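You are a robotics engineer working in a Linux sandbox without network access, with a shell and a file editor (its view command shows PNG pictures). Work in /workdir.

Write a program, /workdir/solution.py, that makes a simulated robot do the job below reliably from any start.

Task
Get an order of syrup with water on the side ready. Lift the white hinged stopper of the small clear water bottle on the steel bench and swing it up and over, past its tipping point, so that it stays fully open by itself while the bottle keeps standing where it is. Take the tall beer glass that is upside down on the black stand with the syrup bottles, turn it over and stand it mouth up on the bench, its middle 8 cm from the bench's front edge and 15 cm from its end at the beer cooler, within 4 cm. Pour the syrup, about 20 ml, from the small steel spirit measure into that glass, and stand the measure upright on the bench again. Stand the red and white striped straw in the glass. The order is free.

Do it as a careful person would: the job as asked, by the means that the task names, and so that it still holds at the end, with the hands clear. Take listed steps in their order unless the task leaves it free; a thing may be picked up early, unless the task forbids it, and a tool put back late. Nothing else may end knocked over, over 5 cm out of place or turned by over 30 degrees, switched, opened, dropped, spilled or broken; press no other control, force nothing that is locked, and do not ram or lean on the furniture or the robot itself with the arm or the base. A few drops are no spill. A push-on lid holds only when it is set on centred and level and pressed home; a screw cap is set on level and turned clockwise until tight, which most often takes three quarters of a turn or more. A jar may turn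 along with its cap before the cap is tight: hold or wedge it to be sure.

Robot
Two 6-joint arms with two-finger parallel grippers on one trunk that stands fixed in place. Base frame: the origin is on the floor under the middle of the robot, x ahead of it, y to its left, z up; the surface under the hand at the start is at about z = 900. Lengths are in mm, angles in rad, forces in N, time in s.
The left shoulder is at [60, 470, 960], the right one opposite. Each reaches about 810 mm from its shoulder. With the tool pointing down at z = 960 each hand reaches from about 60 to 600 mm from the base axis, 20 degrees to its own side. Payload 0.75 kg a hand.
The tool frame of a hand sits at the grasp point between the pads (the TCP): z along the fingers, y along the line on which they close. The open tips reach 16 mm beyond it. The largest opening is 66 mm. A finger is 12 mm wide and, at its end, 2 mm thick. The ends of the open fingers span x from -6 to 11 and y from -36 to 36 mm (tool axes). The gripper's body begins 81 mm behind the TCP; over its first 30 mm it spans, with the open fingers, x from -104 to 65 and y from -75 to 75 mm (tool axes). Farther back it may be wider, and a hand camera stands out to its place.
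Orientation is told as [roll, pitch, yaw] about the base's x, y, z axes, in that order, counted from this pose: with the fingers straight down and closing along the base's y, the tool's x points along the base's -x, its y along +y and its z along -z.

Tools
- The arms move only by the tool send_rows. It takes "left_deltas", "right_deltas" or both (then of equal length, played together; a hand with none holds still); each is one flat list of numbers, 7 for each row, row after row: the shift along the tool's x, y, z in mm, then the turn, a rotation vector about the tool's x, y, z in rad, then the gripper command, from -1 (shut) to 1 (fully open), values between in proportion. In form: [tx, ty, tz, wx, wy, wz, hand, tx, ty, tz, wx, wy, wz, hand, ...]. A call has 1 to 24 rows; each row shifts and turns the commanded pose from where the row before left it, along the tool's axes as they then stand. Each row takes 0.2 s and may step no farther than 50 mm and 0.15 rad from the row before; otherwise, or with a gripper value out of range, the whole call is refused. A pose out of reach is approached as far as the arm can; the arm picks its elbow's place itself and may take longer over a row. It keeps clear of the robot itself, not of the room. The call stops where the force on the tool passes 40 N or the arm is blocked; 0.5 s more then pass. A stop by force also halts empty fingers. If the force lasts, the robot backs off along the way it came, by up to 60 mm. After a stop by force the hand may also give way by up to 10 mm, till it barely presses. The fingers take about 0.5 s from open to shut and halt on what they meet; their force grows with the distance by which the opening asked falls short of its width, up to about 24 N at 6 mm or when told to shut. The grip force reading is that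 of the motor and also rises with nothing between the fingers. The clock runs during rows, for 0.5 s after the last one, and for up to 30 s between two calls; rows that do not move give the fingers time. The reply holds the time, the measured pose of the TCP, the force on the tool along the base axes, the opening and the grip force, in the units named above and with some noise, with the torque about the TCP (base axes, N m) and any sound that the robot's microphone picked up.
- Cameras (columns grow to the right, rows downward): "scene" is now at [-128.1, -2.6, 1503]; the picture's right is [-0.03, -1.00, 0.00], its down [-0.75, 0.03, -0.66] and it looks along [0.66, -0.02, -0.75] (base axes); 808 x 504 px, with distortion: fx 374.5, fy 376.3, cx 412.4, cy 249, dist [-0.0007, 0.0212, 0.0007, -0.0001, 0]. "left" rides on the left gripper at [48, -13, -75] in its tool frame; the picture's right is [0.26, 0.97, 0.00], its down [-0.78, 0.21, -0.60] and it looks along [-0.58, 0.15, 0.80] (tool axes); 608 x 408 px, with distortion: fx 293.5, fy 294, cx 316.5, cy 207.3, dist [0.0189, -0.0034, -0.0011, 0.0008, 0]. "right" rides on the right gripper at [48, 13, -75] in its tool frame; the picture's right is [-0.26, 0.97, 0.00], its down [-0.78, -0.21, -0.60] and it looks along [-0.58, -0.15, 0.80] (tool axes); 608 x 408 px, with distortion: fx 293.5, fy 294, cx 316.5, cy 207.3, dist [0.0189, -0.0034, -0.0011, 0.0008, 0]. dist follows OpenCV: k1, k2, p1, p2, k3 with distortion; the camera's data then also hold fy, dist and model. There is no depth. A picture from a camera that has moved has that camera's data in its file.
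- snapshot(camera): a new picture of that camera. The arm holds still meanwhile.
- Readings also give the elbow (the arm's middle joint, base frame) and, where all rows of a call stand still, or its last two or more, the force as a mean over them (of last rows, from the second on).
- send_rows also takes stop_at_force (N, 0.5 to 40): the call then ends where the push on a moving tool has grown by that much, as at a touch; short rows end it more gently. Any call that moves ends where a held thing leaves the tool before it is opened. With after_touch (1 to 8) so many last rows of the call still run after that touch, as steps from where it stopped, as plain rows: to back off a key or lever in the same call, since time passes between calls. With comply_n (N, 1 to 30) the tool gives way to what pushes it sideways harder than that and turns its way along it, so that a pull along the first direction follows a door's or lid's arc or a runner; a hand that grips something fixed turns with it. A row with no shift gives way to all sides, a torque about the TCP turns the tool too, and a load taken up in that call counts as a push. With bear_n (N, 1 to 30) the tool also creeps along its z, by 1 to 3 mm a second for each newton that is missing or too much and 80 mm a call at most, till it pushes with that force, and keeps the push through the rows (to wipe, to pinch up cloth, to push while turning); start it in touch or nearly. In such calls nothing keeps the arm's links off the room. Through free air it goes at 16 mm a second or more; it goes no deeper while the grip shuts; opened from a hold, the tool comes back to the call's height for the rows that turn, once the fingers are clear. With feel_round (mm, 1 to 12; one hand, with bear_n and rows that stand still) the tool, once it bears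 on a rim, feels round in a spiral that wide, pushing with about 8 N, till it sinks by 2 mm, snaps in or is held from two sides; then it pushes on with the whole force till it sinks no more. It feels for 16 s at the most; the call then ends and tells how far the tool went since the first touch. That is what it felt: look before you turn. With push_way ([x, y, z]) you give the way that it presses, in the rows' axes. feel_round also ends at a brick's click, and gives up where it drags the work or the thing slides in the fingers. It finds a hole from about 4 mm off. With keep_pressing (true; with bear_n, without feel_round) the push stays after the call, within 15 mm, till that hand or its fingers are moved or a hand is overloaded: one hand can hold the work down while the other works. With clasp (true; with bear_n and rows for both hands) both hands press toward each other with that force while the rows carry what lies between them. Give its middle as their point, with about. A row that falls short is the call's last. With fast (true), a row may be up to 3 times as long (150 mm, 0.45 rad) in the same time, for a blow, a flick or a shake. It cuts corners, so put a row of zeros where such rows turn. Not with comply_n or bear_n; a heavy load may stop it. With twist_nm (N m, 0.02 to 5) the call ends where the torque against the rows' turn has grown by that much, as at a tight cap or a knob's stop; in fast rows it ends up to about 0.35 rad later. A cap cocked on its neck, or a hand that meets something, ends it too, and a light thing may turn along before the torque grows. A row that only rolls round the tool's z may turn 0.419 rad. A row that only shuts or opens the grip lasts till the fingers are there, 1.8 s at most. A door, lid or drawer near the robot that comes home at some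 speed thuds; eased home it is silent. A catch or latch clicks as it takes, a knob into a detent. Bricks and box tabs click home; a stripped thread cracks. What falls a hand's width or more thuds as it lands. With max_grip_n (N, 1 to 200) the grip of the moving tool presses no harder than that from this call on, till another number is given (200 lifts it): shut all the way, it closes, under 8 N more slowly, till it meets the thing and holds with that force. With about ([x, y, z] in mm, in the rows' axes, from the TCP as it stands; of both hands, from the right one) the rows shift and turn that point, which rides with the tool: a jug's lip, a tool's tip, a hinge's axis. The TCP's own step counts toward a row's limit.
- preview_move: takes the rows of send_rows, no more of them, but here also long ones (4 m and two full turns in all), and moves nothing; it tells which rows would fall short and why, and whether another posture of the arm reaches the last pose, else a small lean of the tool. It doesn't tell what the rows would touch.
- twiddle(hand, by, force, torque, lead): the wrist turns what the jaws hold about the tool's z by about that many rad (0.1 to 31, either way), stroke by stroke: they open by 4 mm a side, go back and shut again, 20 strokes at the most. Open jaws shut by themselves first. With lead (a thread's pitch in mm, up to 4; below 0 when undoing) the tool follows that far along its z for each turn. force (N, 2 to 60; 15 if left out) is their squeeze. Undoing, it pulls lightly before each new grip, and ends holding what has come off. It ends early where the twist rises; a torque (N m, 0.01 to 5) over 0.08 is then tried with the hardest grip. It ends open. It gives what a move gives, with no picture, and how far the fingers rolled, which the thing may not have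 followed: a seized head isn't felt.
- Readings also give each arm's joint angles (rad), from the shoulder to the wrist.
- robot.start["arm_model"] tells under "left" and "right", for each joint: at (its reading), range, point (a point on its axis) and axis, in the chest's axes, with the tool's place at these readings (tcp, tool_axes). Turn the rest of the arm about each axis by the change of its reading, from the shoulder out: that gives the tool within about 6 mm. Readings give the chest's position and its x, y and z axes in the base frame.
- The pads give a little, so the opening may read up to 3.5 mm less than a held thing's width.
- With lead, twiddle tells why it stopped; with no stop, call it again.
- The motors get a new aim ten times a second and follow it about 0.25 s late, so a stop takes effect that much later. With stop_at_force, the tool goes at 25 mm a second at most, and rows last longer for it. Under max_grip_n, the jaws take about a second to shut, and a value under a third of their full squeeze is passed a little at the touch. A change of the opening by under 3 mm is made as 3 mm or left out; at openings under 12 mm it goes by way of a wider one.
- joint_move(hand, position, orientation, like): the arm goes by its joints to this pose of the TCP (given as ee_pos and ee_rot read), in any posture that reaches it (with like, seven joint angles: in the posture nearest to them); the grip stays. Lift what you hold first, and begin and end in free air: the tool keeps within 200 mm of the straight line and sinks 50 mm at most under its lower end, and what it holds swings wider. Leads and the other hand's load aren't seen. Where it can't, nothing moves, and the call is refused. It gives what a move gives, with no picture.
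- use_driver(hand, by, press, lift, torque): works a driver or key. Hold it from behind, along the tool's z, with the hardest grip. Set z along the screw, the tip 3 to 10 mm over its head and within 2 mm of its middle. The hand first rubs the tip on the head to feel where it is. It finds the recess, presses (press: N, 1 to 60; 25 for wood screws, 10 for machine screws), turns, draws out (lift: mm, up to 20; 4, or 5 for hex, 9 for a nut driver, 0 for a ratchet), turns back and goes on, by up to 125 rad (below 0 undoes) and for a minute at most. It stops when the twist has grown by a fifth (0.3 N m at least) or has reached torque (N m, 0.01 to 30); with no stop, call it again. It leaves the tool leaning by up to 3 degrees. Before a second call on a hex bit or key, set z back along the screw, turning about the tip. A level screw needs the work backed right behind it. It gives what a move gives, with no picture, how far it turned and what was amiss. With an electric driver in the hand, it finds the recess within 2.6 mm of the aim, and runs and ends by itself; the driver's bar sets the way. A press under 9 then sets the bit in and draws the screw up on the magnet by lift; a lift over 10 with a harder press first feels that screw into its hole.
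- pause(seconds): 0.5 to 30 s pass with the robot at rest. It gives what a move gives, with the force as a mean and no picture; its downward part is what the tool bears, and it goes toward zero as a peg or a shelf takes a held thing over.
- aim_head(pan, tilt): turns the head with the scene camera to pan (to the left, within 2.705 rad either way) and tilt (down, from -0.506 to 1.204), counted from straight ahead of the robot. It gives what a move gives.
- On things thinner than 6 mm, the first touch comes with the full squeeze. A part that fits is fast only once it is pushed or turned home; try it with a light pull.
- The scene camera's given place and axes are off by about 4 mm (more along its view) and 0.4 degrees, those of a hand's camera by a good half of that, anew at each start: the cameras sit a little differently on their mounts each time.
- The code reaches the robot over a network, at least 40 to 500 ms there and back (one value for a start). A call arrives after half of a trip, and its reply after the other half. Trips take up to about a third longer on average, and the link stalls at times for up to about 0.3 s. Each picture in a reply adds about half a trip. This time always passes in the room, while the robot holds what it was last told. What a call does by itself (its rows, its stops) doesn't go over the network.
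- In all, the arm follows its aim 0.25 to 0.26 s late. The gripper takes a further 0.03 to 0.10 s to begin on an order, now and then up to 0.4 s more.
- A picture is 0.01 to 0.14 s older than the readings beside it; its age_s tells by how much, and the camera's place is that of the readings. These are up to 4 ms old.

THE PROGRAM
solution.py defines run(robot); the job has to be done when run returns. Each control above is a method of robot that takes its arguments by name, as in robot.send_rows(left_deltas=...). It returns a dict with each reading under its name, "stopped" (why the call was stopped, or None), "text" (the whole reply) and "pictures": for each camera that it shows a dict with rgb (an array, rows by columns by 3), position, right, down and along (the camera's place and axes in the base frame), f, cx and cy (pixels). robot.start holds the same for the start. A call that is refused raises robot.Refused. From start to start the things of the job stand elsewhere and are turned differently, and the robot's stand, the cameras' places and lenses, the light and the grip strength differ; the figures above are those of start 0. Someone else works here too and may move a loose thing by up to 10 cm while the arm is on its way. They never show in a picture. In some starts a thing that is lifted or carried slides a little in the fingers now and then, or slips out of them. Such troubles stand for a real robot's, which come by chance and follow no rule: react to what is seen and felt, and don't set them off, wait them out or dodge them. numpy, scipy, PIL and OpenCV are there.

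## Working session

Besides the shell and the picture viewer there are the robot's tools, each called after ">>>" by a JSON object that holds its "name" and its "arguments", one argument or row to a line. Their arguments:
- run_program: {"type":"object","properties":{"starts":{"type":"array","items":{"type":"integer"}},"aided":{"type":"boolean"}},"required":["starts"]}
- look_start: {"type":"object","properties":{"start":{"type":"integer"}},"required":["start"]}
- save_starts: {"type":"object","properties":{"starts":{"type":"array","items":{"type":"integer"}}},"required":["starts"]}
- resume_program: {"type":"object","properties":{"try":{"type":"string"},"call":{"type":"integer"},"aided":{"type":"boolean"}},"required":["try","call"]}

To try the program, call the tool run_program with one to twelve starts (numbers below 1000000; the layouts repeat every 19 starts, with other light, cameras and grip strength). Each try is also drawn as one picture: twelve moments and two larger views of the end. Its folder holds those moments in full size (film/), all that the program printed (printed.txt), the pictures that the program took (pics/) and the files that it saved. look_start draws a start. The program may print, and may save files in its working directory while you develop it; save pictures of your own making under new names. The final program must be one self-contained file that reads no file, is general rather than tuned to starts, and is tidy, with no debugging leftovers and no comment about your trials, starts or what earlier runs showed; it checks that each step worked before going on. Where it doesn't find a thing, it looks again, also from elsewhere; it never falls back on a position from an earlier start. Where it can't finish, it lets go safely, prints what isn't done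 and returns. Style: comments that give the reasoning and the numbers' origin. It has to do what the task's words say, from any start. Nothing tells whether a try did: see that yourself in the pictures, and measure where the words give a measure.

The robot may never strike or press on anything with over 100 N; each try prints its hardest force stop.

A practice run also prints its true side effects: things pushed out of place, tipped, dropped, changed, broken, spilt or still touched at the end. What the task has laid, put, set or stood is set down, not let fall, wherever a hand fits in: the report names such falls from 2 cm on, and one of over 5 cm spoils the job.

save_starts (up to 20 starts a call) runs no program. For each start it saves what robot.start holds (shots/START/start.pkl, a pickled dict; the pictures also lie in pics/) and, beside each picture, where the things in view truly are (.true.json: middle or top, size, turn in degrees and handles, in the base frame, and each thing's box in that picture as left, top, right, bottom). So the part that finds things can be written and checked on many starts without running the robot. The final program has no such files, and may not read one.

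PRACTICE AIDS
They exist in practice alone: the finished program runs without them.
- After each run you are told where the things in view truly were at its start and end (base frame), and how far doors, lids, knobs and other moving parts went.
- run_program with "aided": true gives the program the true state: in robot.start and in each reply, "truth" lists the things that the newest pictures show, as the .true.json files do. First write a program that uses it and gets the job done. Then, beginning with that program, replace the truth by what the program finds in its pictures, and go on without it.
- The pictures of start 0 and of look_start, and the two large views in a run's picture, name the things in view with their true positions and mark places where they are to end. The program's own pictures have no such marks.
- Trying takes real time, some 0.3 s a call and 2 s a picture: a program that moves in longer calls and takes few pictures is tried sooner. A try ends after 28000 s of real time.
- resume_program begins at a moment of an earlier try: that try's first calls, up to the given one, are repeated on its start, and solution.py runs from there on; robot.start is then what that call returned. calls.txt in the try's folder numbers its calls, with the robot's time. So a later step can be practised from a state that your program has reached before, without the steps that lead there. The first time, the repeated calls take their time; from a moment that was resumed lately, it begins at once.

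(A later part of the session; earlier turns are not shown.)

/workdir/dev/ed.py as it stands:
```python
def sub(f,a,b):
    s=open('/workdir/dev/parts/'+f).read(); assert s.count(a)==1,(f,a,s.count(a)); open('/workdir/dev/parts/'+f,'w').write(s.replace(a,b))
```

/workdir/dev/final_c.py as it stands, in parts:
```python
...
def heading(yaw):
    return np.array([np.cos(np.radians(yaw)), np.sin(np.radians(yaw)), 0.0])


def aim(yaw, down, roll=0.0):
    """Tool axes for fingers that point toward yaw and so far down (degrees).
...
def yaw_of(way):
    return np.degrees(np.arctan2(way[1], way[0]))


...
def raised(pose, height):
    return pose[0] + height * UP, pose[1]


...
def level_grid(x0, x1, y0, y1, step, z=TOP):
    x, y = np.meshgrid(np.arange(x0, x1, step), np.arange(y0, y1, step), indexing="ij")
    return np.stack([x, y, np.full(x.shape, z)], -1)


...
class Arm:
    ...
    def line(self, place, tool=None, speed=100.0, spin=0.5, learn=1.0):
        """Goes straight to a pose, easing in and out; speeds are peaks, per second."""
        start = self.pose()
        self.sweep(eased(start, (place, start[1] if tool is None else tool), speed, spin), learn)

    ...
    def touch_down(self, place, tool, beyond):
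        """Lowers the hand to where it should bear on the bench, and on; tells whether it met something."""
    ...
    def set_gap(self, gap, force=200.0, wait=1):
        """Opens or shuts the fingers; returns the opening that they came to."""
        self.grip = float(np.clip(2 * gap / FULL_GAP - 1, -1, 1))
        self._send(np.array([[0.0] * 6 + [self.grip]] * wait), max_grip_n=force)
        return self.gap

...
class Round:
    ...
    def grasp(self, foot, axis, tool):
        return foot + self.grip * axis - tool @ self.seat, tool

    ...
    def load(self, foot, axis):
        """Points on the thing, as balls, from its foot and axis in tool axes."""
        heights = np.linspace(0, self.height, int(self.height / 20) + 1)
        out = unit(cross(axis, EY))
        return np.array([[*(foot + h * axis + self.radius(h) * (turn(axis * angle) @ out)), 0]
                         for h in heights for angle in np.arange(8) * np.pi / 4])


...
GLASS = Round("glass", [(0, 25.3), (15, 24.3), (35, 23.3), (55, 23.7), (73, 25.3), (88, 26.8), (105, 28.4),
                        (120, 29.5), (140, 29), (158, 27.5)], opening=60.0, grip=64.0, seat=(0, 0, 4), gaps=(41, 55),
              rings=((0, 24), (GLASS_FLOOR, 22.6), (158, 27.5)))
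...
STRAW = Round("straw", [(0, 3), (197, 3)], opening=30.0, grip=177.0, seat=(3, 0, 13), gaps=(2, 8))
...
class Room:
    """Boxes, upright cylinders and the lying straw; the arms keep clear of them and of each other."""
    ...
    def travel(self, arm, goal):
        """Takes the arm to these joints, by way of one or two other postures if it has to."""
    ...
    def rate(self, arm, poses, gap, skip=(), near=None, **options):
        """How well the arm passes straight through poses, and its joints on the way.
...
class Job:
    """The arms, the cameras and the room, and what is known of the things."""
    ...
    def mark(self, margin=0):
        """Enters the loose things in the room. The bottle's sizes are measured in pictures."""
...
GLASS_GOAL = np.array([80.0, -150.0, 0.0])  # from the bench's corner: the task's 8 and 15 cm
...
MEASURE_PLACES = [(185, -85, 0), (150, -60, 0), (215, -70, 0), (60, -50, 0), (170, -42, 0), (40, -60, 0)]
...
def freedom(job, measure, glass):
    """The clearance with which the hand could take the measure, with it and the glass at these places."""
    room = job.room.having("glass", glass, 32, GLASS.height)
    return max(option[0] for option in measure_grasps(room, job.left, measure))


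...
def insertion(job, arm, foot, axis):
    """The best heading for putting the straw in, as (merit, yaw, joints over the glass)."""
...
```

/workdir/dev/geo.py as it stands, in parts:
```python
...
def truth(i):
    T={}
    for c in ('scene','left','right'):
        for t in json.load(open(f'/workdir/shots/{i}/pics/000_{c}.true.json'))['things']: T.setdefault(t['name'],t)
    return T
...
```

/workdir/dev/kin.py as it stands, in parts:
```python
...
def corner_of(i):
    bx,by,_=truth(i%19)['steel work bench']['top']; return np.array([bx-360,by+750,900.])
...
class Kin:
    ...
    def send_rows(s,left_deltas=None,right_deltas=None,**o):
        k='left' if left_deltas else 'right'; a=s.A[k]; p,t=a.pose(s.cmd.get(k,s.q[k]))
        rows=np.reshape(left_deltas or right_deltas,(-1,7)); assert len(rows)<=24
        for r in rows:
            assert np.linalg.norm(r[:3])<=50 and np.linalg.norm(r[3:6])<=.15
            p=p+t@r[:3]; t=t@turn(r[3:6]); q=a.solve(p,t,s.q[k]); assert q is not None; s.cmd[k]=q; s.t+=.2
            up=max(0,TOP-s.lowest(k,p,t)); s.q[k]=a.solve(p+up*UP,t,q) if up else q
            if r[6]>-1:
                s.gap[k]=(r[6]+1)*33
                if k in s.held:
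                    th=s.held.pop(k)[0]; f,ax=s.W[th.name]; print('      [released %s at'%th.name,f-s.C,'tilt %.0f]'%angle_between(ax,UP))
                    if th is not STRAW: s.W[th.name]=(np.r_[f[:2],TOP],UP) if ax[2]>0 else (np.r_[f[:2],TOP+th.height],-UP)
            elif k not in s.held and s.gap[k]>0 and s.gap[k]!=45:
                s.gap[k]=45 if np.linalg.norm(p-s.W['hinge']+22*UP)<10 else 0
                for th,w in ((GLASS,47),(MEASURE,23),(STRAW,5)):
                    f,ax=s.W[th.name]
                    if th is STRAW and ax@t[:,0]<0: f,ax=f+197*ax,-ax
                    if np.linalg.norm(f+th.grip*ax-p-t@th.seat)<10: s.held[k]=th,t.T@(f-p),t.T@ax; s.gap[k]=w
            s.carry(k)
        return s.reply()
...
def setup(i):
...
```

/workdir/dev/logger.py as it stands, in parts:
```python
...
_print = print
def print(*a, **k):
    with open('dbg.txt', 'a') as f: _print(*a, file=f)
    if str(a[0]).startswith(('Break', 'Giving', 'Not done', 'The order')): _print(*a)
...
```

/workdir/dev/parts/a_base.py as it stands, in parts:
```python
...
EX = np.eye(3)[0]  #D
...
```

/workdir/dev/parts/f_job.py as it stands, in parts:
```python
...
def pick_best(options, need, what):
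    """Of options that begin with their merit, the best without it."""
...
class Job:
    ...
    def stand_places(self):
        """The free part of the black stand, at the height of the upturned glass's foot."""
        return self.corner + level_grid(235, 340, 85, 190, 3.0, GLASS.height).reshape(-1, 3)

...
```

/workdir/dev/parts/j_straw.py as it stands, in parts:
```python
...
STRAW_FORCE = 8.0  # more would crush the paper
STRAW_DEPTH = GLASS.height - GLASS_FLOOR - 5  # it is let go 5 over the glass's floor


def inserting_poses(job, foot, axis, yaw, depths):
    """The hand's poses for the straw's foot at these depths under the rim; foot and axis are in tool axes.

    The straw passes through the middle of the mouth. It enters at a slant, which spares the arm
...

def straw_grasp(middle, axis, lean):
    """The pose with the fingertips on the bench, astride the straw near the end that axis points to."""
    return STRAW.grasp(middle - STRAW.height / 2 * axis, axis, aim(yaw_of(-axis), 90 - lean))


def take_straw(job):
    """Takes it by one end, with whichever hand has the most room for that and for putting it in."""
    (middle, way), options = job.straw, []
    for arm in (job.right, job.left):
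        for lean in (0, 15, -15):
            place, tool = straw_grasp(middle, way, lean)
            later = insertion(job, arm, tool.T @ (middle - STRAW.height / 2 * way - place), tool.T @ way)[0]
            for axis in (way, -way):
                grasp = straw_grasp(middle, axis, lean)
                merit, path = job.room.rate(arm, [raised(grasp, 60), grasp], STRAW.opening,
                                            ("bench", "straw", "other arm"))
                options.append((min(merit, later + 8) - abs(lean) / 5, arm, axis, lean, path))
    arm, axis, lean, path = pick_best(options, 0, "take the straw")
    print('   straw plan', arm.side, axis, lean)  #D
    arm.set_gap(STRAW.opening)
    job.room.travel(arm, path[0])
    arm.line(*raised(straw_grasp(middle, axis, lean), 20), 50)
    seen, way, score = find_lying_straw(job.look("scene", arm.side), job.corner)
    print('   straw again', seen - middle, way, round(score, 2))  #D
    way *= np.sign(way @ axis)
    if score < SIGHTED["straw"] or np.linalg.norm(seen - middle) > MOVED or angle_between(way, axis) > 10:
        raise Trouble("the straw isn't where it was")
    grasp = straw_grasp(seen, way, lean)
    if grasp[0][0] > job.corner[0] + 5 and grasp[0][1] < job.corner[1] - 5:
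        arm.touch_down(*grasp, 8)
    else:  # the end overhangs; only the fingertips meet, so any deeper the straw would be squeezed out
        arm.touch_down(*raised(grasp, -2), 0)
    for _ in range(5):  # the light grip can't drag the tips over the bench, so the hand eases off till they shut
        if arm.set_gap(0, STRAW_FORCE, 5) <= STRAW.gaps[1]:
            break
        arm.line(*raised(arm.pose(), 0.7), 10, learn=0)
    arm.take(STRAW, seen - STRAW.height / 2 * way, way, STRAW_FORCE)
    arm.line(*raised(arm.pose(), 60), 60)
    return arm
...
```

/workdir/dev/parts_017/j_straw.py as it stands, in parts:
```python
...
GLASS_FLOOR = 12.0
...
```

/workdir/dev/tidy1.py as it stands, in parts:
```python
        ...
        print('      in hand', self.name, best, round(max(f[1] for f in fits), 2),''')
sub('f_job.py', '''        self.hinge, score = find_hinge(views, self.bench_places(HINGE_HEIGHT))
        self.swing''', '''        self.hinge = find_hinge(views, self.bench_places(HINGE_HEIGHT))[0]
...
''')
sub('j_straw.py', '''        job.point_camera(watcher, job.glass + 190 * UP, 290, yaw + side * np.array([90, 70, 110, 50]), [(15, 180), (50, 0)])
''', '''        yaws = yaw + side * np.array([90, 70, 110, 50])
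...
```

```bash
cd /workdir/dev; cat > st_mc.py <<'EOF'
from kin import *
for i in range(19):
    T=truth(i); C=corner_of(i)
    print(i,C[:2],np.round(np.array(T['paper straw']['centre'])-C)[:2],round(T['paper straw']['yaw']),np.round(np.array(T['spirit measure']['centre'])-C)[:2],np.round(np.array(T['swing stopper']['pivot'])-C)[:2])
EOF
python3 st_mc.py; cat parts/i_syrup.py parts/h_glass.py; ls /workdir/runs | tail -14; cat /workdir/runs/034_start193/printed.txt
```

```text
0 [260. 240.] [  53. -272.] -31 [ 241. -217.] [ 190. -310.]
1 [260. 290.] [ 118. -392.] 169 [201. -95.] [ 190. -310.]
2 [260. 340.] [  19. -438.] 102 [ 181. -109.] [ 190. -310.]
3 [310. 340.] [ 121. -384.] -7 [225. -79.] [ 190. -310.]
4 [260. 290.] [  63. -430.] 12 [ 175. -147.] [ 190. -310.]
5 [260. 290.] [  62. -453.] -11 [  78. -226.] [ 190. -310.]
6 [260. 290.] [  65. -252.] 8 [ 226. -146.] [ 190. -310.]
7 [260. 340.] [ 159. -433.] -167 [ 103. -240.] [ 190. -310.]
8 [310. 290.] [  44. -405.] -133 [ 192. -217.] [ 190. -310.]
9 [310. 290.] [  59. -465.] -141 [ 153. -225.] [ 190. -310.]
10 [260. 290.] [  25. -430.] 96 [176. -96.] [ 190. -310.]
11 [360. 290.] [ 139. -446.] -39 [ 197. -115.] [ 190. -310.]
12 [310. 290.] [  61. -336.] 152 [156. -99.] [ 190. -310.]
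13 [360. 290.] [  84. -329.] -123 [208. -91.] [ 190. -310.]
14 [260. 240.] [  57. -452.] -164 [ 206. -106.] [ 190. -310.]
15 [260. 290.] [  37. -309.] 76 [ 200. -218.] [ 190. -310.]
16 [260. 290.] [  37. -398.] -90 [ 227. -179.] [ 190. -310.]
17 [260. 290.] [  75. -431.] -7 [ 169. -217.] [ 190. -310.]
18 [360. 290.] [  60. -394.] 174 [ 232. -136.] [ 190. -310.]


# --- The syrup -----------------------------------------------------------------------------

MEASURE_PITCH = 33.0  # much flatter, and the hand's camera would touch the bench
# Free places for the measure, from the bench's corner. At the last two the hand overhangs an
# edge, so they will do even when the measure has slid and the hand must lie flat.
MEASURE_PLACES = [(185, -85, 0), (150, -60, 0), (215, -70, 0), (60, -50, 0), (170, -42, 0), (40, -60, 0)]


def measure_grasps(room, arm, foot):
    """Ways to take the measure and lift it over the glass, as (merit, tool axes, joints before it)."""
    options, skip = [(0.0, None, None)], ("measure", "bench", "other arm")
    for yaw in range(-120, 61, 10):
        grasp = MEASURE.grasp(foot, UP, aim(yaw, MEASURE_PITCH))
        merit, path = room.rate(arm, [back(grasp, 75), grasp], MEASURE.opening, skip)
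        if merit > 0:
            lift = room.rate(arm, [grasp, raised(grasp, 175)], 25, skip, path[-1])[0]
            options.append((min(merit, lift), grasp[1], path[0]))
    return options


def freedom(job, measure, glass):
    """The clearance with which the hand could take the measure, with it and the glass at these places."""
    room = job.room.having("glass", glass, 32, GLASS.height)
    return max(option[0] for option in measure_grasps(room, job.left, measure))


def take_measure(job):
    tool, joints = pick_best(measure_grasps(job.room, job.left, job.measure), 3, "take the measure")
    job.room.travel(job.left, joints)
    if np.linalg.norm(MEASURE.spot(job.look("left")[0], job.measure, UP) - job.measure) > MOVED:
        raise Trouble("the measure isn't where it was")
    pick_up(job, job.left, MEASURE, job.measure, UP, tool)


def put_measure(job, places=None):
    """Unless told where, it goes back to its place if the hand has room there."""
    places = places or [job.measure, *job.corner + MEASURE_PLACES]
    yaw = yaw_of(job.left.pose(job.left.trail[0])[1][:, 2])
    job.measure = put_down(job, job.left, places, [yaw, *range(-100, 21, 20)])
    job.mark()


def make_room(job):
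    """Moves the measure if the hand couldn't get at it once the glass stands in its place."""
    goal = job.corner + GLASS_GOAL
    now = freedom(job, job.measure, goal)
    print('   freedom', now)  #D
    if now < 14:
        places = [place for place in job.corner + MEASURE_PLACES if freedom(job, place, goal) >= 14]
        if places:
            take_measure(job)
            put_measure(job, places)


def clear_glass(job):
    """Stands the glass aside, where someone has put the measure too close to it."""
    places = [job.corner + [x, y, 0] for x in (50, 110) for y in (-50, -240, -300, -380, -450)]
    places = [place for place in places if freedom(job, job.measure, place) >= 6]
    if not places:
        raise Trouble("there is no clear way to take the measure")
    take_from_bench(job)
    put_glass(job, places)


def pouring_poses(job, yaw, side, tilts):
    """The hand's poses at these tilts, for pouring at side degrees from the fingers' direction.

    The lip stays 8 short of the glass's middle, and sinks as soon as the measure's foot and the
    fingers have swung clear of the rim.
    """
    way, upright = heading(yaw + side), level(yaw, job.left.axis)
    lip = job.left.foot + upright.T @ (MEASURE.height * UP + MEASURE.radii[-1] * way)
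    poses = []
    for tilt in tilts:
        tool = turn(cross(UP, way) * np.radians(tilt)) @ upright
        height = GLASS.height + np.interp(tilt, [0, 15, 30, 45, 65], [113, 108, 68, 38, 20])
        poses.append((job.glass + height * UP - 8 * way - tool @ lip, tool))
    return poses


def bring_over_glass(job):
    """Carries the measure upright to where the pouring begins; returns yaw and side for it."""
    arm, now, options = job.left, job.left.pose(), []
    for yaw, side in ((-10, 45), (-30, 45), (-50, 45), (10, 45), (-50, -45), (-70, -45), (-90, -45)):
        poses = pouring_poses(job, yaw, side, range(0, 121, 15))
        lifted = raised(now, max(0.0, poses[0][0][2] - now[0][2]))
        merit, _ = job.room.rate(arm, [now, lifted] + poses, arm.gap, ("bench",), arm.joints, load=NO_LOAD)
        options.append((merit - angle_between(poses[0][1][:, 1], now[1][:, 1]) / 40, yaw, side, lifted, poses[0]))
    yaw, side, lifted, over = pick_best(options, 0, "pour")
    print('   pour', yaw, side)  #D
    arm.line(*lifted, 70)
    arm.go(*over, speed=80, within=2)
    return yaw, side


def pour_syrup(job):
    arm = job.left
    if freedom(job, job.measure, job.glass) < 6:
        clear_glass(job)
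    take_measure(job)
    job.regard(arm)
    for _ in range(5):
        yaw, side = bring_over_glass(job)
        job.check_glass(job.look("scene", "right"))
        if job.regard(arm):
            continue
        poses = pouring_poses(job, yaw, side, [0, *35 * ease(14)])  # the syrup is still short of the lip there
        arm.sweep(poses)
        if not job.regard(arm):
            break
        arm.sweep(poses[::-1])
    else:
        raise Trouble("the measure keeps sliding in the fingers")
    arm.sweep(pouring_poses(job, yaw, side, 35 + 80 * ease(36)))
    arm.sweep(pouring_poses(job, yaw, side, [115] * 15))  # 3 s for it to drain
    job.poured = True
    arm.sweep(pouring_poses(job, yaw, side, 115 - 115 * ease(30)))
    put_measure(job)


# --- The glass -----------------------------------------------------------------------------

GLASS_GOAL = np.array([80.0, -150.0, 0.0])  # from the bench's corner: the task's 8 and 15 cm
GLASS_AT_EDGE = [(x, y, 0) for x in (50, 35) for y in (-150, -90, -210)]
FLIP = np.array([-10.0, -30.0, 205.0])  # where there is room to turn it over, above the measure's height


def take_from_stand(job):
    """Takes the glass with the camera underneath, so that this is on top once the glass is turned."""
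    arm, room = job.left, job.room
    for yaw, down in ((50, 35), (35, 50), (65, 25)):
        tool = aim(yaw, down)
        with suppress(Trouble):
            job.reach(arm, job.corner + [278, 161, 120] - 110 * tool[:, 2], tool)  # the free part of the stand
        foot, score = GLASS.find(job.look("left"), job.stand_places(), -UP)
        print('   first look', foot - job.glass, round(score, 2))  #D
        if score >= 0.38:  # from so near, it scores about 0.55
            break
    else:
        raise Trouble("the glass doesn't show on the stand")
    job.glass = foot
    job.mark()
    options = []
    for yaw in range(10, 66, 5):
        grasp = GLASS.grasp(foot, -UP, aim(yaw, -4))  # 4 degrees up suit the wrist once it is turned
        merit, path = room.rate(arm, [back(grasp, 90), grasp, raised(grasp, 25), raised(back(grasp, 110), 65)],
                                GLASS.opening, ("glass",))
        options.append((merit, grasp[1], path))
    tool, path = pick_best(options, -2, "take the glass")
    print('   glass yaw', yaw_of(tool[:, 2]))  #D
    room.travel(arm, path[0])
    job.glass_taken = True
    pick_up(job, arm, GLASS, foot, -UP, tool)
    arm.line(*raised(back(arm.pose(), 110), 40), 100)
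    # The wrist keeps its bend on the way out; the half turn is then a roll in free air.
    path = room.rate(arm, [(job.corner + FLIP, aim(10, 0))], arm.gap, near=arm.joints)[1]
    if path:
        room.travel(arm, path[0])
    job.reach(arm, job.corner + FLIP, aim(10, 0, 180))


def take_from_bench(job):
    arm, options = job.left, []
    for yaw in range(-75, 31, 15):
        grasp = GLASS.grasp(job.glass, UP, aim(yaw, 4, 180))
        merit, path = job.room.rate(arm, [back(grasp, 90), grasp, raised(grasp, 30)], GLASS.opening, ("glass",))
        options.append((merit - abs(yaw) / 30, grasp[1], path))
    tool, path = pick_best(options, 0, "take the glass")
    job.room.travel(arm, path[0])
    pick_up(job, arm, GLASS, job.glass, UP, tool)


def put_glass(job, places):
    """If it has slid in the fingers, it may first have to stand at the edge, which the hand can overhang."""
    job.glass = put_down(job, job.left, [*places, *job.corner + GLASS_AT_EDGE], range(-60, 46, 15))
    job.glass_up = True
    job.mark()


def stand_glass(job):
    if not job.poured and "measure" not in job.unseen:
        make_room(job)
    if job.glass_up:
        take_from_bench(job)
    else:
        take_from_stand(job)
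    # If the straw or the measure is in the way, part of the 4 cm that are allowed is used.
    put_glass(job, [job.corner + GLASS_GOAL + reach * heading(yaw)
                    for reach in (0, 15, 28) for yaw in (range(0, 360, 45) if reach else [0])])
033_start187
033_start188
034_start189
034_start190
034_start191
034_start192
034_start193
034_start194
034_start195
034_start196
034_start197
034_start198
034_start199
034_start200
Breaking off stand_straw: the straw isn't where it was.
Breaking off stand_straw: there is no clear way to take the straw.
Breaking off stand_straw: there is no clear way to take the straw.
Breaking off stand_straw: there is no clear way to take the straw.
Breaking off stand_straw: there is no clear way to take the straw.
Not done: the straw stands in the glass.
```

```bash
cd /workdir/dev; cat > st_mc.py <<'EOF'
from kin import *
import pickle
def grasp2(middle,axis,lean,roll):
    return STRAW.grasp(middle - STRAW.height / 2 * axis, axis, aim(yaw_of(-axis) + roll, 90 - lean))
OPT=[(l,r) for r in (0,180) for l in (0,15,-15,30,-30,45,-45)]
out=[]
for i in map(int,sys.argv[2:]):
    rob=setup(i); job=Job(rob); C=job.corner=rob.C; job.room=Room(C,job.arms)
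    job.hinge=rob.W['hinge']; job.swing=-EX; job.opening=125.; job.glass=C+GLASS_GOAL; job.measure=rob.W['measure'][0]
    if freedom(job,job.measure,job.glass)<14 or np.linalg.norm(job.measure-job.glass)<90: job.measure=C+MEASURE_PLACES[0]
    job.mark(); later={}
    for arm in (job.right,job.left):
        for l,r in OPT:
            p,t=grasp2(np.zeros(3),EX,l,r)
            later[arm.side,l,r]=insertion(job,arm,t.T@(-98.5*EX-p),t.T@EX)[0]
    print(i,C[:2],'later',{k:round(v) if np.isfinite(v) else None for k,v in later.items()},flush=True)
    f,a=rob.W['straw']; mid0=f+98.5*a; rng=np.random.default_rng(i); n=0
    while n<12:
        mid=mid0+(n>0)*rng.uniform(30,100)*heading(rng.uniform(0,360)); way=heading(yaw_of(a)+(n>0)*rng.uniform(-25,25))
        pts=mid+np.linspace(-98.5,98.5,30)[:,None]*way
        if mid[0]<C[0]+10 or any(np.linalg.norm(pts[:,:2]-p[0],axis=1).min()<p[1]+3 for k,p in job.room.posts.items() if k not in('neck','stopper')): continue
        n+=1; job.straw=mid,way; job.mark(); res={}
        for arm in (job.right,job.left):
            for l,r in OPT:
                for s in (1,-1):
                    g=grasp2(mid,s*way,l,r)
                    res[arm.side,l,r,s]=job.room.rate(arm,[raised(g,60),g],STRAW.opening,("bench","straw","other arm"))[0]
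        out.append((i,mid-C,yaw_of(way),later,res))
pickle.dump(out,open(sys.argv[1],'wb'))
EOF
(time python3 st_mc.py /tmp/mc_a.pkl 0 1 2 3 4 5 6 7 8 9 > /tmp/mc_a.txt 2>&1) & time python3 st_mc.py /tmp/mc_b.pkl 10 11 12 13 14 15 16 17 18 > /tmp/mc_b.txt 2>&1; wait; cat /tmp/mc_a.txt | sed "s/'//g; s/right/R/g; s/left/L/g; s/, /,/g" | cut -c1-520 | head -5; tail -8 /tmp/mc_b.txt | sed "s/'//g; s/right/R/g; s/left/L/g; s/, /,/g" | cut -c1-520 | head -3
```

```text
0 [260. 240.] later {(R,0,0): 14,(R,15,0): 24,(R,-15,0): 4,(R,30,0): 28,(R,-30,0): -4,(R,45,0): 28,(R,-45,0): -39,(R,0,180): 16,(R,15,180): 6,(R,-15,180): 26,(R,30,180): 1,(R,-30,180): 28,(R,45,180): -19,(R,-45,180): 28,(L,0,0): 14,(L,15,0): 24,(L,-15,0): 4,(L,30,0): 28,(L,-30,0): -2,(L,45,0): 28,(L,-45,0): -44,(L,0,180): 16,(L,15,180): 6,(L,-15,180): 26,(L,30,180): 1,(L,-30,180): 28,(L,45,180): -29,(L,-45,180): 28}
1 [260. 290.] later {(R,0,0): 14,(R,15,0): 24,(R,-15,0): 4,(R,30,0): 28,(R,-30,0): -6,(R,45,0): 19,(R,-45,0): -39,(R,0,180): 16,(R,15,180): 6,(R,-15,180): 26,(R,30,180): 1,(R,-30,180): 28,(R,45,180): -19,(R,-45,180): 15,(L,0,0): 14,(L,15,0): 24,(L,-15,0): 4,(L,30,0): 28,(L,-30,0): -2,(L,45,0): 28,(L,-45,0): None,(L,0,180): 16,(L,15,180): 6,(L,-15,180): 26,(L,30,180): 1,(L,-30,180): 28,(L,45,180): None,(L,-45,180): 28}
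2 [260. 340.] later {(R,0,0): 14,(R,15,0): 24,(R,-15,0): 4,(R,30,0): 22,(R,-30,0): -10,(R,45,0): None,(R,-45,0): -54,(R,0,180): 16,(R,15,180): 6,(R,-15,180): 25,(R,30,180): 1,(R,-30,180): 20,(R,45,180): -27,(R,-45,180): None,(L,0,0): 14,(L,15,0): 24,(L,-15,0): 4,(L,30,0): 28,(L,-30,0): -2,(L,45,0): 28,(L,-45,0): None,(L,0,180): 16,(L,15,180): 6,(L,-15,180): 26,(L,30,180): 1,(L,-30,180): 28,(L,45,180): None,(L,-45,180): 28}
3 [310. 340.] later {(R,0,0): 14,(R,15,0): 23,(R,-15,0): 4,(R,30,0): None,(R,-30,0): -14,(R,45,0): None,(R,-45,0): None,(R,0,180): 16,(R,15,180): 6,(R,-15,180): 24,(R,30,180): 1,(R,-30,180): None,(R,45,180): None,(R,-45,180): None,(L,0,0): 14,(L,15,0): 24,(L,-15,0): 4,(L,30,0): 28,(L,-30,0): -2,(L,45,0): 28,(L,-45,0): None,(L,0,180): 16,(L,15,180): 6,(L,-15,180): 26,(L,30,180): 1,(L,-30,180): 28,(L,45,180): None,(L,-45,180): 28}
4 [260. 290.] later {(R,0,0): 14,(R,15,0): 24,(R,-15,0): 4,(R,30,0): 28,(R,-30,0): -6,(R,45,0): 19,(R,-45,0): -39,(R,0,180): 16,(R,15,180): 6,(R,-15,180): 26,(R,30,180): 1,(R,-30,180): 28,(R,45,180): -19,(R,-45,180): 15,(L,0,0): 14,(L,15,0): 24,(L,-15,0): 4,(L,30,0): 28,(L,-30,0): -2,(L,45,0): 28,(L,-45,0): None,(L,0,180): 16,(L,15,180): 6,(L,-15,180): 26,(L,30,180): 1,(L,-30,180): 28,(L,45,180): None,(L,-45,180): 28}
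11 [360. 290.] later {(R,0,0): 14,(R,15,0): 24,(R,-15,0): 4,(R,30,0): 21,(R,-30,0): -7,(R,45,0): None,(R,-45,0): -56,(R,0,180): 16,(R,15,180): 6,(R,-15,180): 24,(R,30,180): 1,(R,-30,180): 19,(R,45,180): -29,(R,-45,180): None,(L,0,0): 14,(L,15,0): 24,(L,-15,0): 4,(L,30,0): 28,(L,-30,0): -2,(L,45,0): 28,(L,-45,0): -28,(L,0,180): 16,(L,15,180): 6,(L,-15,180): 26,(L,30,180): 1,(L,-30,180): 28,(L,45,180): -19,(L,-45,180): 28}
12 [310. 290.] later {(R,0,0): 14,(R,15,0): 24,(R,-15,0): 4,(R,30,0): 28,(R,-30,0): -2,(R,45,0): None,(R,-45,0): -41,(R,0,180): 16,(R,15,180): 6,(R,-15,180): 26,(R,30,180): 1,(R,-30,180): 27,(R,45,180): -19,(R,-45,180): None,(L,0,0): 14,(L,15,0): 24,(L,-15,0): 4,(L,30,0): 28,(L,-30,0): -2,(L,45,0): 28,(L,-45,0): -40,(L,0,180): 16,(L,15,180): 6,(L,-15,180): 26,(L,30,180): 1,(L,-30,180): 28,(L,45,180): -30,(L,-45,180): 28}
13 [360. 290.] later {(R,0,0): 14,(R,15,0): 23,(R,-15,0): 4,(R,30,0): 21,(R,-30,0): -7,(R,45,0): None,(R,-45,0): -56,(R,0,180): 16,(R,15,180): 6,(R,-15,180): 25,(R,30,180): 1,(R,-30,180): 19,(R,45,180): -29,(R,-45,180): None,(L,0,0): 14,(L,15,0): 24,(L,-15,0): 4,(L,30,0): 28,(L,-30,0): -2,(L,45,0): 28,(L,-45,0): -28,(L,0,180): 16,(L,15,180): 6,(L,-15,180): 26,(L,30,180): 1,(L,-30,180): 28,(L,45,180): -19,(L,-45,180): 28}
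real	1m26.586s
user	1m25.961s
sys	0m0.077s

real	1m34.111s
user	1m33.198s
sys	0m0.059s
```

```bash
cd /workdir/dev; cat > st_ev.py <<'EOF'
import pickle,numpy as np
D=pickle.load(open('/tmp/mc_a.pkl','rb'))+pickle.load(open('/tmp/mc_b.pkl','rb'))
def best(d,opts):
    i,mid,yaw,later,res=d
    return max((min(m,later[k[:3]]+8)-abs(k[1])/5,k) for k,m in res.items() if k[1:3] in opts)
sets={'now':[(0,0),(15,0),(-15,0)],'+30':[(l,0) for l in(0,15,-15,30)],'+30,45':[(l,0) for l in(0,15,-15,30,-30,45)],
'roll':[(l,r) for l in(0,15,-15) for r in(0,180)],'roll30':[(l,r) for l in(0,15,-15,30,-30) for r in(0,180)],'all':[(l,r) for l in(0,15,-15,30,-30,45,-45) for r in(0,180)]}
for n,o in sets.items():
    b=np.array([best(d,o)[0] for d in D]); print(n,len(b),'<0:',(b<0).sum(),'<5',(b<5).sum(),'<10',(b<10).sum())
for d in D:
    if best(d,sets['now'])[0]<3: print(d[0],d[1][:2].round(),round(d[2]),[(round(best(d,sets[n])[0]),best(d,sets[n])[1]) for n in('now','roll30','all')])
EOF
python3 st_ev.py 2>&1 | sed "s/'//g"
```

```text
now 228 <0: 17 <5 19 <10 21
+30 228 <0: 10 <5 13 <10 16
+30,45 228 <0: 5 <5 6 <10 10
roll 228 <0: 8 <5 10 <10 14
roll30 228 <0: 4 <5 8 <10 10
all 228 <0: 3 <5 6 <10 8
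0 [  66. -181.] -25 [(-19, (left, 0, 0, -1)), (24, (left, -30, 180, -1)), (24, (left, -30, 180, -1))]
0 [  63. -187.] -53 [(-16, (left, 0, 0, -1)), (5, (left, -30, 180, -1)), (5, (left, -30, 180, -1))]
0 [  72. -217.] -51 [(-9, (right, -15, 0, 1)), (-9, (right, -15, 0, 1)), (-9, (right, -15, 0, 1))]
1 [ 159. -346.] 164 [(-12, (right, 15, 0, 1)), (24, (right, -30, 180, 1)), (24, (right, -30, 180, 1))]
1 [ 167. -348.] 175 [(-15, (right, 15, 0, 1)), (23, (right, -30, 180, 1)), (23, (right, -30, 180, 1))]
3 [ 204. -368.] 3 [(-2, (right, 15, 0, -1)), (4, (right, -15, 180, -1)), (18, (left, 45, 0, -1))]
3 [ 168. -354.] 1 [(-10, (right, 15, 0, -1)), (24, (left, -30, 180, -1)), (24, (left, -30, 180, -1))]
6 [ 146. -227.] -7 [(-19, (left, 0, 0, -1)), (-16, (left, -30, 180, -1)), (1, (right, -45, 180, -1))]
6 [ 123. -182.] 5 [(-16, (left, 0, 0, 1)), (-9, (left, 15, 180, 1)), (-3, (left, -45, 180, -1))]
6 [ 151. -218.] -5 [(-18, (left, 0, 0, -1)), (-17, (left, -30, 180, -1)), (-7, (right, -45, 180, -1))]
Traceback (most recent call last):
  File "/workdir/dev/st_ev.py", line 11, in <module>
    if best(d,sets[now])[0]<3: print(d[0],d[1][:2].round(),round(d[2]),[(round(best(d,sets[n])[0]),best(d,sets[n])[1]) for n in(now,roll30,all)])
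                                                                           ~~~~~^^^^^^^^^^^^^^^^^^^^
OverflowError: cannot convert float infinity to integer
```

```bash
cd /workdir/dev; cp -r parts parts_c; python3 - <<'EOF'
from ed import sub
sub('j_straw.py','''STRAW_DEPTH = GLASS.height - GLASS_FLOOR - 5  # it is let go 5 over the glass's floor
''','''STRAW_DEPTH = GLASS.height - GLASS_FLOOR - 5  # it is let go 5 over the glass's floor
# Grips as (lean away from the straw, roll). The second lot pinch it with a corner of the pads or
# show the camera less of it, so they are for when it lies close to the bottle or the glass.
STRAW_GRIPS = [[(0, 0), (15, 0), (-15, 0)],
               [(30, 0), (45, 0), (0, 180), (15, 180), (-15, 180), (30, 180), (45, 180)]]
''')
sub('j_straw.py','''def straw_grasp(middle, axis, lean):
    """The pose with the fingertips on the bench, astride the straw near the end that axis points to."""
    return STRAW.grasp(middle - STRAW.height / 2 * axis, axis, aim(yaw_of(-axis), 90 - lean))


def take_straw(job):
    """Takes it by one end, with whichever hand has the most room for that and for putting it in."""
    (middle, way), options = job.straw, []
    for arm in (job.right, job.left):
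        for lean in (0, 15, -15):
            place, tool = straw_grasp(middle, way, lean)
            later = insertion(job, arm, tool.T @ (middle - STRAW.height / 2 * way - place), tool.T @ way)[0]
            for axis in (way, -way):
                grasp = straw_grasp(middle, axis, lean)
                merit, path = job.room.rate(arm, [raised(grasp, 60), grasp], STRAW.opening,
                                            ("bench", "straw", "other arm"))
                options.append((min(merit, later + 8) - abs(lean) / 5, arm, axis, lean, path))
    arm, axis, lean, path = pick_best(options, 0, "take the straw")
    print('   straw plan', arm.side, axis, lean)  #D
    arm.set_gap(STRAW.opening)
    job.room.travel(arm, path[0])
    arm.line(*raised(straw_grasp(middle, axis, lean), 20), 50)
''','''def straw_grasp(middle, axis, lean, roll):
    """The pose with the fingertips on the bench, astride the straw near the end that axis points to.

    The tips are 14 wide, so past a slight lean their corner meets the bench that much sooner.
    """
    grasp = STRAW.grasp(middle - STRAW.height / 2 * axis, axis, aim(yaw_of(-axis), 90 - lean, roll))
    return raised(grasp, 7 * max(0.0, np.sin(np.radians(lean - 15))))


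def plan_straw(job):
    """The hand, the end and the grip with the most room for taking the straw and for putting it in."""
    (middle, way), options = job.straw, []
    for grips in STRAW_GRIPS:
        for arm, grip in product((job.right, job.left), grips):
            place, tool = straw_grasp(middle, way, *grip)
            later = insertion(job, arm, tool.T @ (middle - STRAW.height / 2 * way - place), tool.T @ way)[0]
            for axis in (way, -way):
                grasp = straw_grasp(middle, axis, *grip)
                merit, path = job.room.rate(arm, [raised(grasp, 60), grasp], STRAW.opening,
                                            ("bench", "straw", "other arm"))
                options.append((min(merit, later + 8) - abs(grip[0]) / 5, arm, axis, grip, path))
        if max(option[0] for option in options) >= 8:
            break
    return pick_best(options, 0, "take the straw")


def take_straw(job):
    middle, (arm, axis, grip, path) = job.straw[0], plan_straw(job)
    print('   straw plan', arm.side, axis, grip)  #D
    arm.set_gap(STRAW.opening)
    job.room.travel(arm, path[0])
    arm.line(*raised(straw_grasp(middle, axis, *grip), 20), 50)
''')
sub('j_straw.py','grasp = straw_grasp(seen, way, lean)','grasp = straw_grasp(seen, way, *grip)')
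sub('f_job.py','level_grid(235, 340, 85, 190, 3.0, GLASS.height)','level_grid(229, 340, 82, 190, 3.0, GLASS.height)')
EOF
sed -i 's/if th is STRAW and ax@t\[:,0\]<0: f,ax=f+197\*ax,-ax/if th is STRAW and (p-f)@ax<98: f,ax=f+197*ax,-ax/' kin.py; grep -n "197" kin.py; cat logger.py; cat build.py; grep -n "" /workdir/runs/034_start193/calls.txt | tail -60 | cut -c1-110
```

```text
53:                    if th is STRAW and (p-f)@ax<98: f,ax=f+197*ax,-ax
# ---- development only: logs every call, saves and loads states ----
import pickle as _pk, time, sys
np.set_printoptions(precision=2, suppress=True, linewidth=200)
_print = print
def print(*a, **k):
    with open('dbg.txt', 'a') as f: _print(*a, file=f)
    if str(a[0]).startswith(('Break', 'Giving', 'Not done', 'The order')): _print(*a)
class _Log:
    def __init__(s, robot, calls=0):
        s._r = robot; s.Refused = robot.Refused; s.start = robot.start; s.tag = ''; s.calls = calls; s.T = {}; s.last = None
        s._add('start', {}, robot.start)
    def _add(s, name, kw, r):
        e = dict(name=name, kw=kw, tag=s.tag, r={k: v for k, v in r.items() if k != 'text' or name in ('preview_move',) or r.get('stopped')})
        if 'pictures' in r:
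            e['r']['pictures'] = {c: {k: v for k, v in p.items() if k != 'rgb'} for c, p in r['pictures'].items()}
        for t in r.get('truth', []): s.T[t['name']] = t
        if 'left_force' in r: s.last = r
        with open('log.pkl', 'ab') as f: _pk.dump(e, f)
    def __getattr__(s, name):
        def call(**kw):
            r = getattr(s._r, name)(**kw); s.calls += 1; s._add(name, kw, r); return r
        return call
class _P(_pk.Pickler):
    def persistent_id(s, o):
        if isinstance(o, type) and globals().get(o.__name__) is o and o.__module__ == __name__: return o.__name__
        if isinstance(o, _Log): return 'robot'
def _save(job):
    with open('state_%d.pkl' % job.robot.calls, 'wb') as f: _P(f).dump((job, job.robot.T))
    print('saved at call', job.robot.calls)
def _load(robot, path):
    class U(_pk.Unpickler):
        def persistent_load(s, name): return robot if name == 'robot' else globals()[name]
    job, T = U(open(path, 'rb')).load(); robot.T = {**T, **robot.T}
    return job
def _resume(robot, calls, path):
    robot = _Log(robot, calls); job = _load(robot, '/workdir/runs/' + path); robot.tag = 'resumed'
    r = robot.pause(seconds=0.5)
    for arm in job.arms.values():
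        arm.read(r); arm.command = arm._command_for(arm.joints)
    return job
# usage: build.py [--final] [dev-tail.py ...]  -> writes /workdir/solution.py
import glob,sys
args=sys.argv[1:]
src='\n\n\n'.join(open(f).read().strip('\n') for f in sorted(glob.glob('/workdir/dev/parts/*.py')))+'\n'
if '--final' in args:
    args.remove('--final'); src=''.join(l for l in src.splitlines(True) if not l.rstrip().endswith('#D'))
for f in args: src+='\n\n'+open(f).read()
open('/workdir/solution.py','w').write(src)
compile(src,'solution','exec'); print(len(src.splitlines()),'lines')
130:130 300.1 s snapshot
131:131 305.2 s send_rows
132:132 308.6 s send_rows
133:133 308.7 s snapshot
134:134 311.3 s send_rows
135:135 312.5 s send_rows
136:136 313.8 s send_rows
137:137 315.0 s send_rows
138:138 316.1 s send_rows
139:139 316.2 s snapshot
140:140 319.1 s send_rows
141:141 321.5 s send_rows
142:142 322.7 s send_rows
143:143 326.3 s send_rows
144:144 327.5 s send_rows
145:145 327.6 s snapshot
146:146 327.8 s snapshot
147:147 328.0 s snapshot
148:148 333.4 s send_rows
149:149 337.9 s send_rows
150:150 339.9 s send_rows
151:151 340.0 s snapshot
152:152 340.2 s snapshot
153:153 342.2 s send_rows
154:154 343.6 s send_rows
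155:155 345.6 s send_rows
156:156 348.4 s send_rows
157:157 350.0 s send_rows
158:158 354.7 s send_rows
159:159 354.8 s snapshot
160:160 355.0 s snapshot
161:161 355.2 s snapshot
162:162 361.3 s send_rows
163:163 362.7 s send_rows
164:164 364.1 s send_rows
165:165 365.5 s send_rows
166:166 365.6 s snapshot
167:167 365.8 s snapshot
168:168 366.0 s snapshot
169:169 371.7 s send_rows
170:170 373.1 s send_rows
171:171 374.6 s send_rows
172:172 376.0 s send_rows
173:173 376.1 s snapshot
174:174 376.3 s snapshot
175:175 376.4 s snapshot
176:176 382.0 s send_rows
177:177 383.4 s send_rows
178:178 384.8 s send_rows
179:179 386.2 s send_rows
180:180 386.3 s snapshot
181:181 386.5 s snapshot
182:182 386.6 s snapshot
183:183 392.6 s send_rows
184:184 394.1 s send_rows
185:185 395.4 s send_rows
186:186 396.9 s send_rows
187:187 397.0 s snapshot
188:188 397.1 s snapshot
189:189 397.3 s snapshot
```

```bash
cd /workdir/dev; python3 - <<'EOF'
from ed import sub
sub('j_straw.py','''    """The pose with the fingertips on the bench, astride the straw near the end that axis points to.

    The tips are 14 wide, so past a slight lean their corner meets the bench that much sooner.
    """
    grasp = STRAW.grasp(middle - STRAW.height / 2 * axis, axis, aim(yaw_of(-axis), 90 - lean, roll))
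    return raised(grasp, 7 * max(0.0, np.sin(np.radians(lean - 15))))
''','''    """The pose with the fingertips on the bench, astride the straw near the end that axis points to."""
    return STRAW.grasp(middle - STRAW.height / 2 * axis, axis, aim(yaw_of(-axis), 90 - lean, roll))
''')
sub('j_straw.py','''        arm.touch_down(*grasp, 8)
''','''        arm.touch_down(*raised(grasp, 6 * abs(grasp[1][2, 0])), 8)  # leaning tips, 12 wide, meet it by a corner
''')
EOF
cat > t_grips.py <<'EOF'
import os
_all=[(45,0),(30,180),(30,0),(0,180),(45,180),(15,180),(-15,180),(45,0),(30,180),(45,180)]
_to_do=to_do
def to_do(job):
    return [(g,s) for g,s in _to_do(job) if 'stopper' not in g and 'syrup' not in g]
_plan=plan_straw
_k=[]
def plan_straw(job):
    global STRAW_GRIPS
    if not _k:
        for k in range(100):
            try: os.mkdir('/workdir/dev/q/%d'%k); break
            except FileExistsError: pass
        _k.append(k); STRAW_GRIPS=[[_all[k%len(_all)]]]+STRAW_GRIPS
    r=_plan(job); _print('grip',STRAW_GRIPS[0],r[0].side,r[2]); return r
EOF
rm -rf q; mkdir q; python3 k1.py 3 5 | grep -v "^  "; python3 build.py logger.py t_grips.py
```

```text
== start 3 [310. 340. 900.] [225. -79.   0.]
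map [310. 340. 900.] [ 500.   30. 1109.] [-1. -0. -0.] [535. 261. 900.] [ 588.  501. 1058.]
map [310. 340. 900.] [ 500.   30. 1109.] [-1. -0. -0.] [535. 261. 900.] [ 588.  501. 1058.]
STEP open_stopper 87.50000000000051
STEP stand_glass 154.39999999999984
STEP pour_syrup 225.29999999999745
STEP stand_straw 308.89999999999424
The order is ready.
time 383 calls 173 pics 51 cpu 9
== start 5 [260. 290. 900.] [  78. -226.    0.]
map [260. 290. 900.] [ 450.  -20. 1109.] [-1. -0. -0.] [338.  64. 900.] [ 538.  451. 1058.]
map [260. 290. 900.] [ 450.  -20. 1109.] [-1. -0. -0.] [338.  64. 900.] [ 538.  451. 1058.]
STEP open_stopper 88.10000000000053
STEP stand_glass 159.69999999999965
STEP pour_syrup 268.0999999999961
STEP stand_straw 349.89999999999264
The order is ready.
time 421 calls 197 pics 56 cpu 13
1965 lines
```

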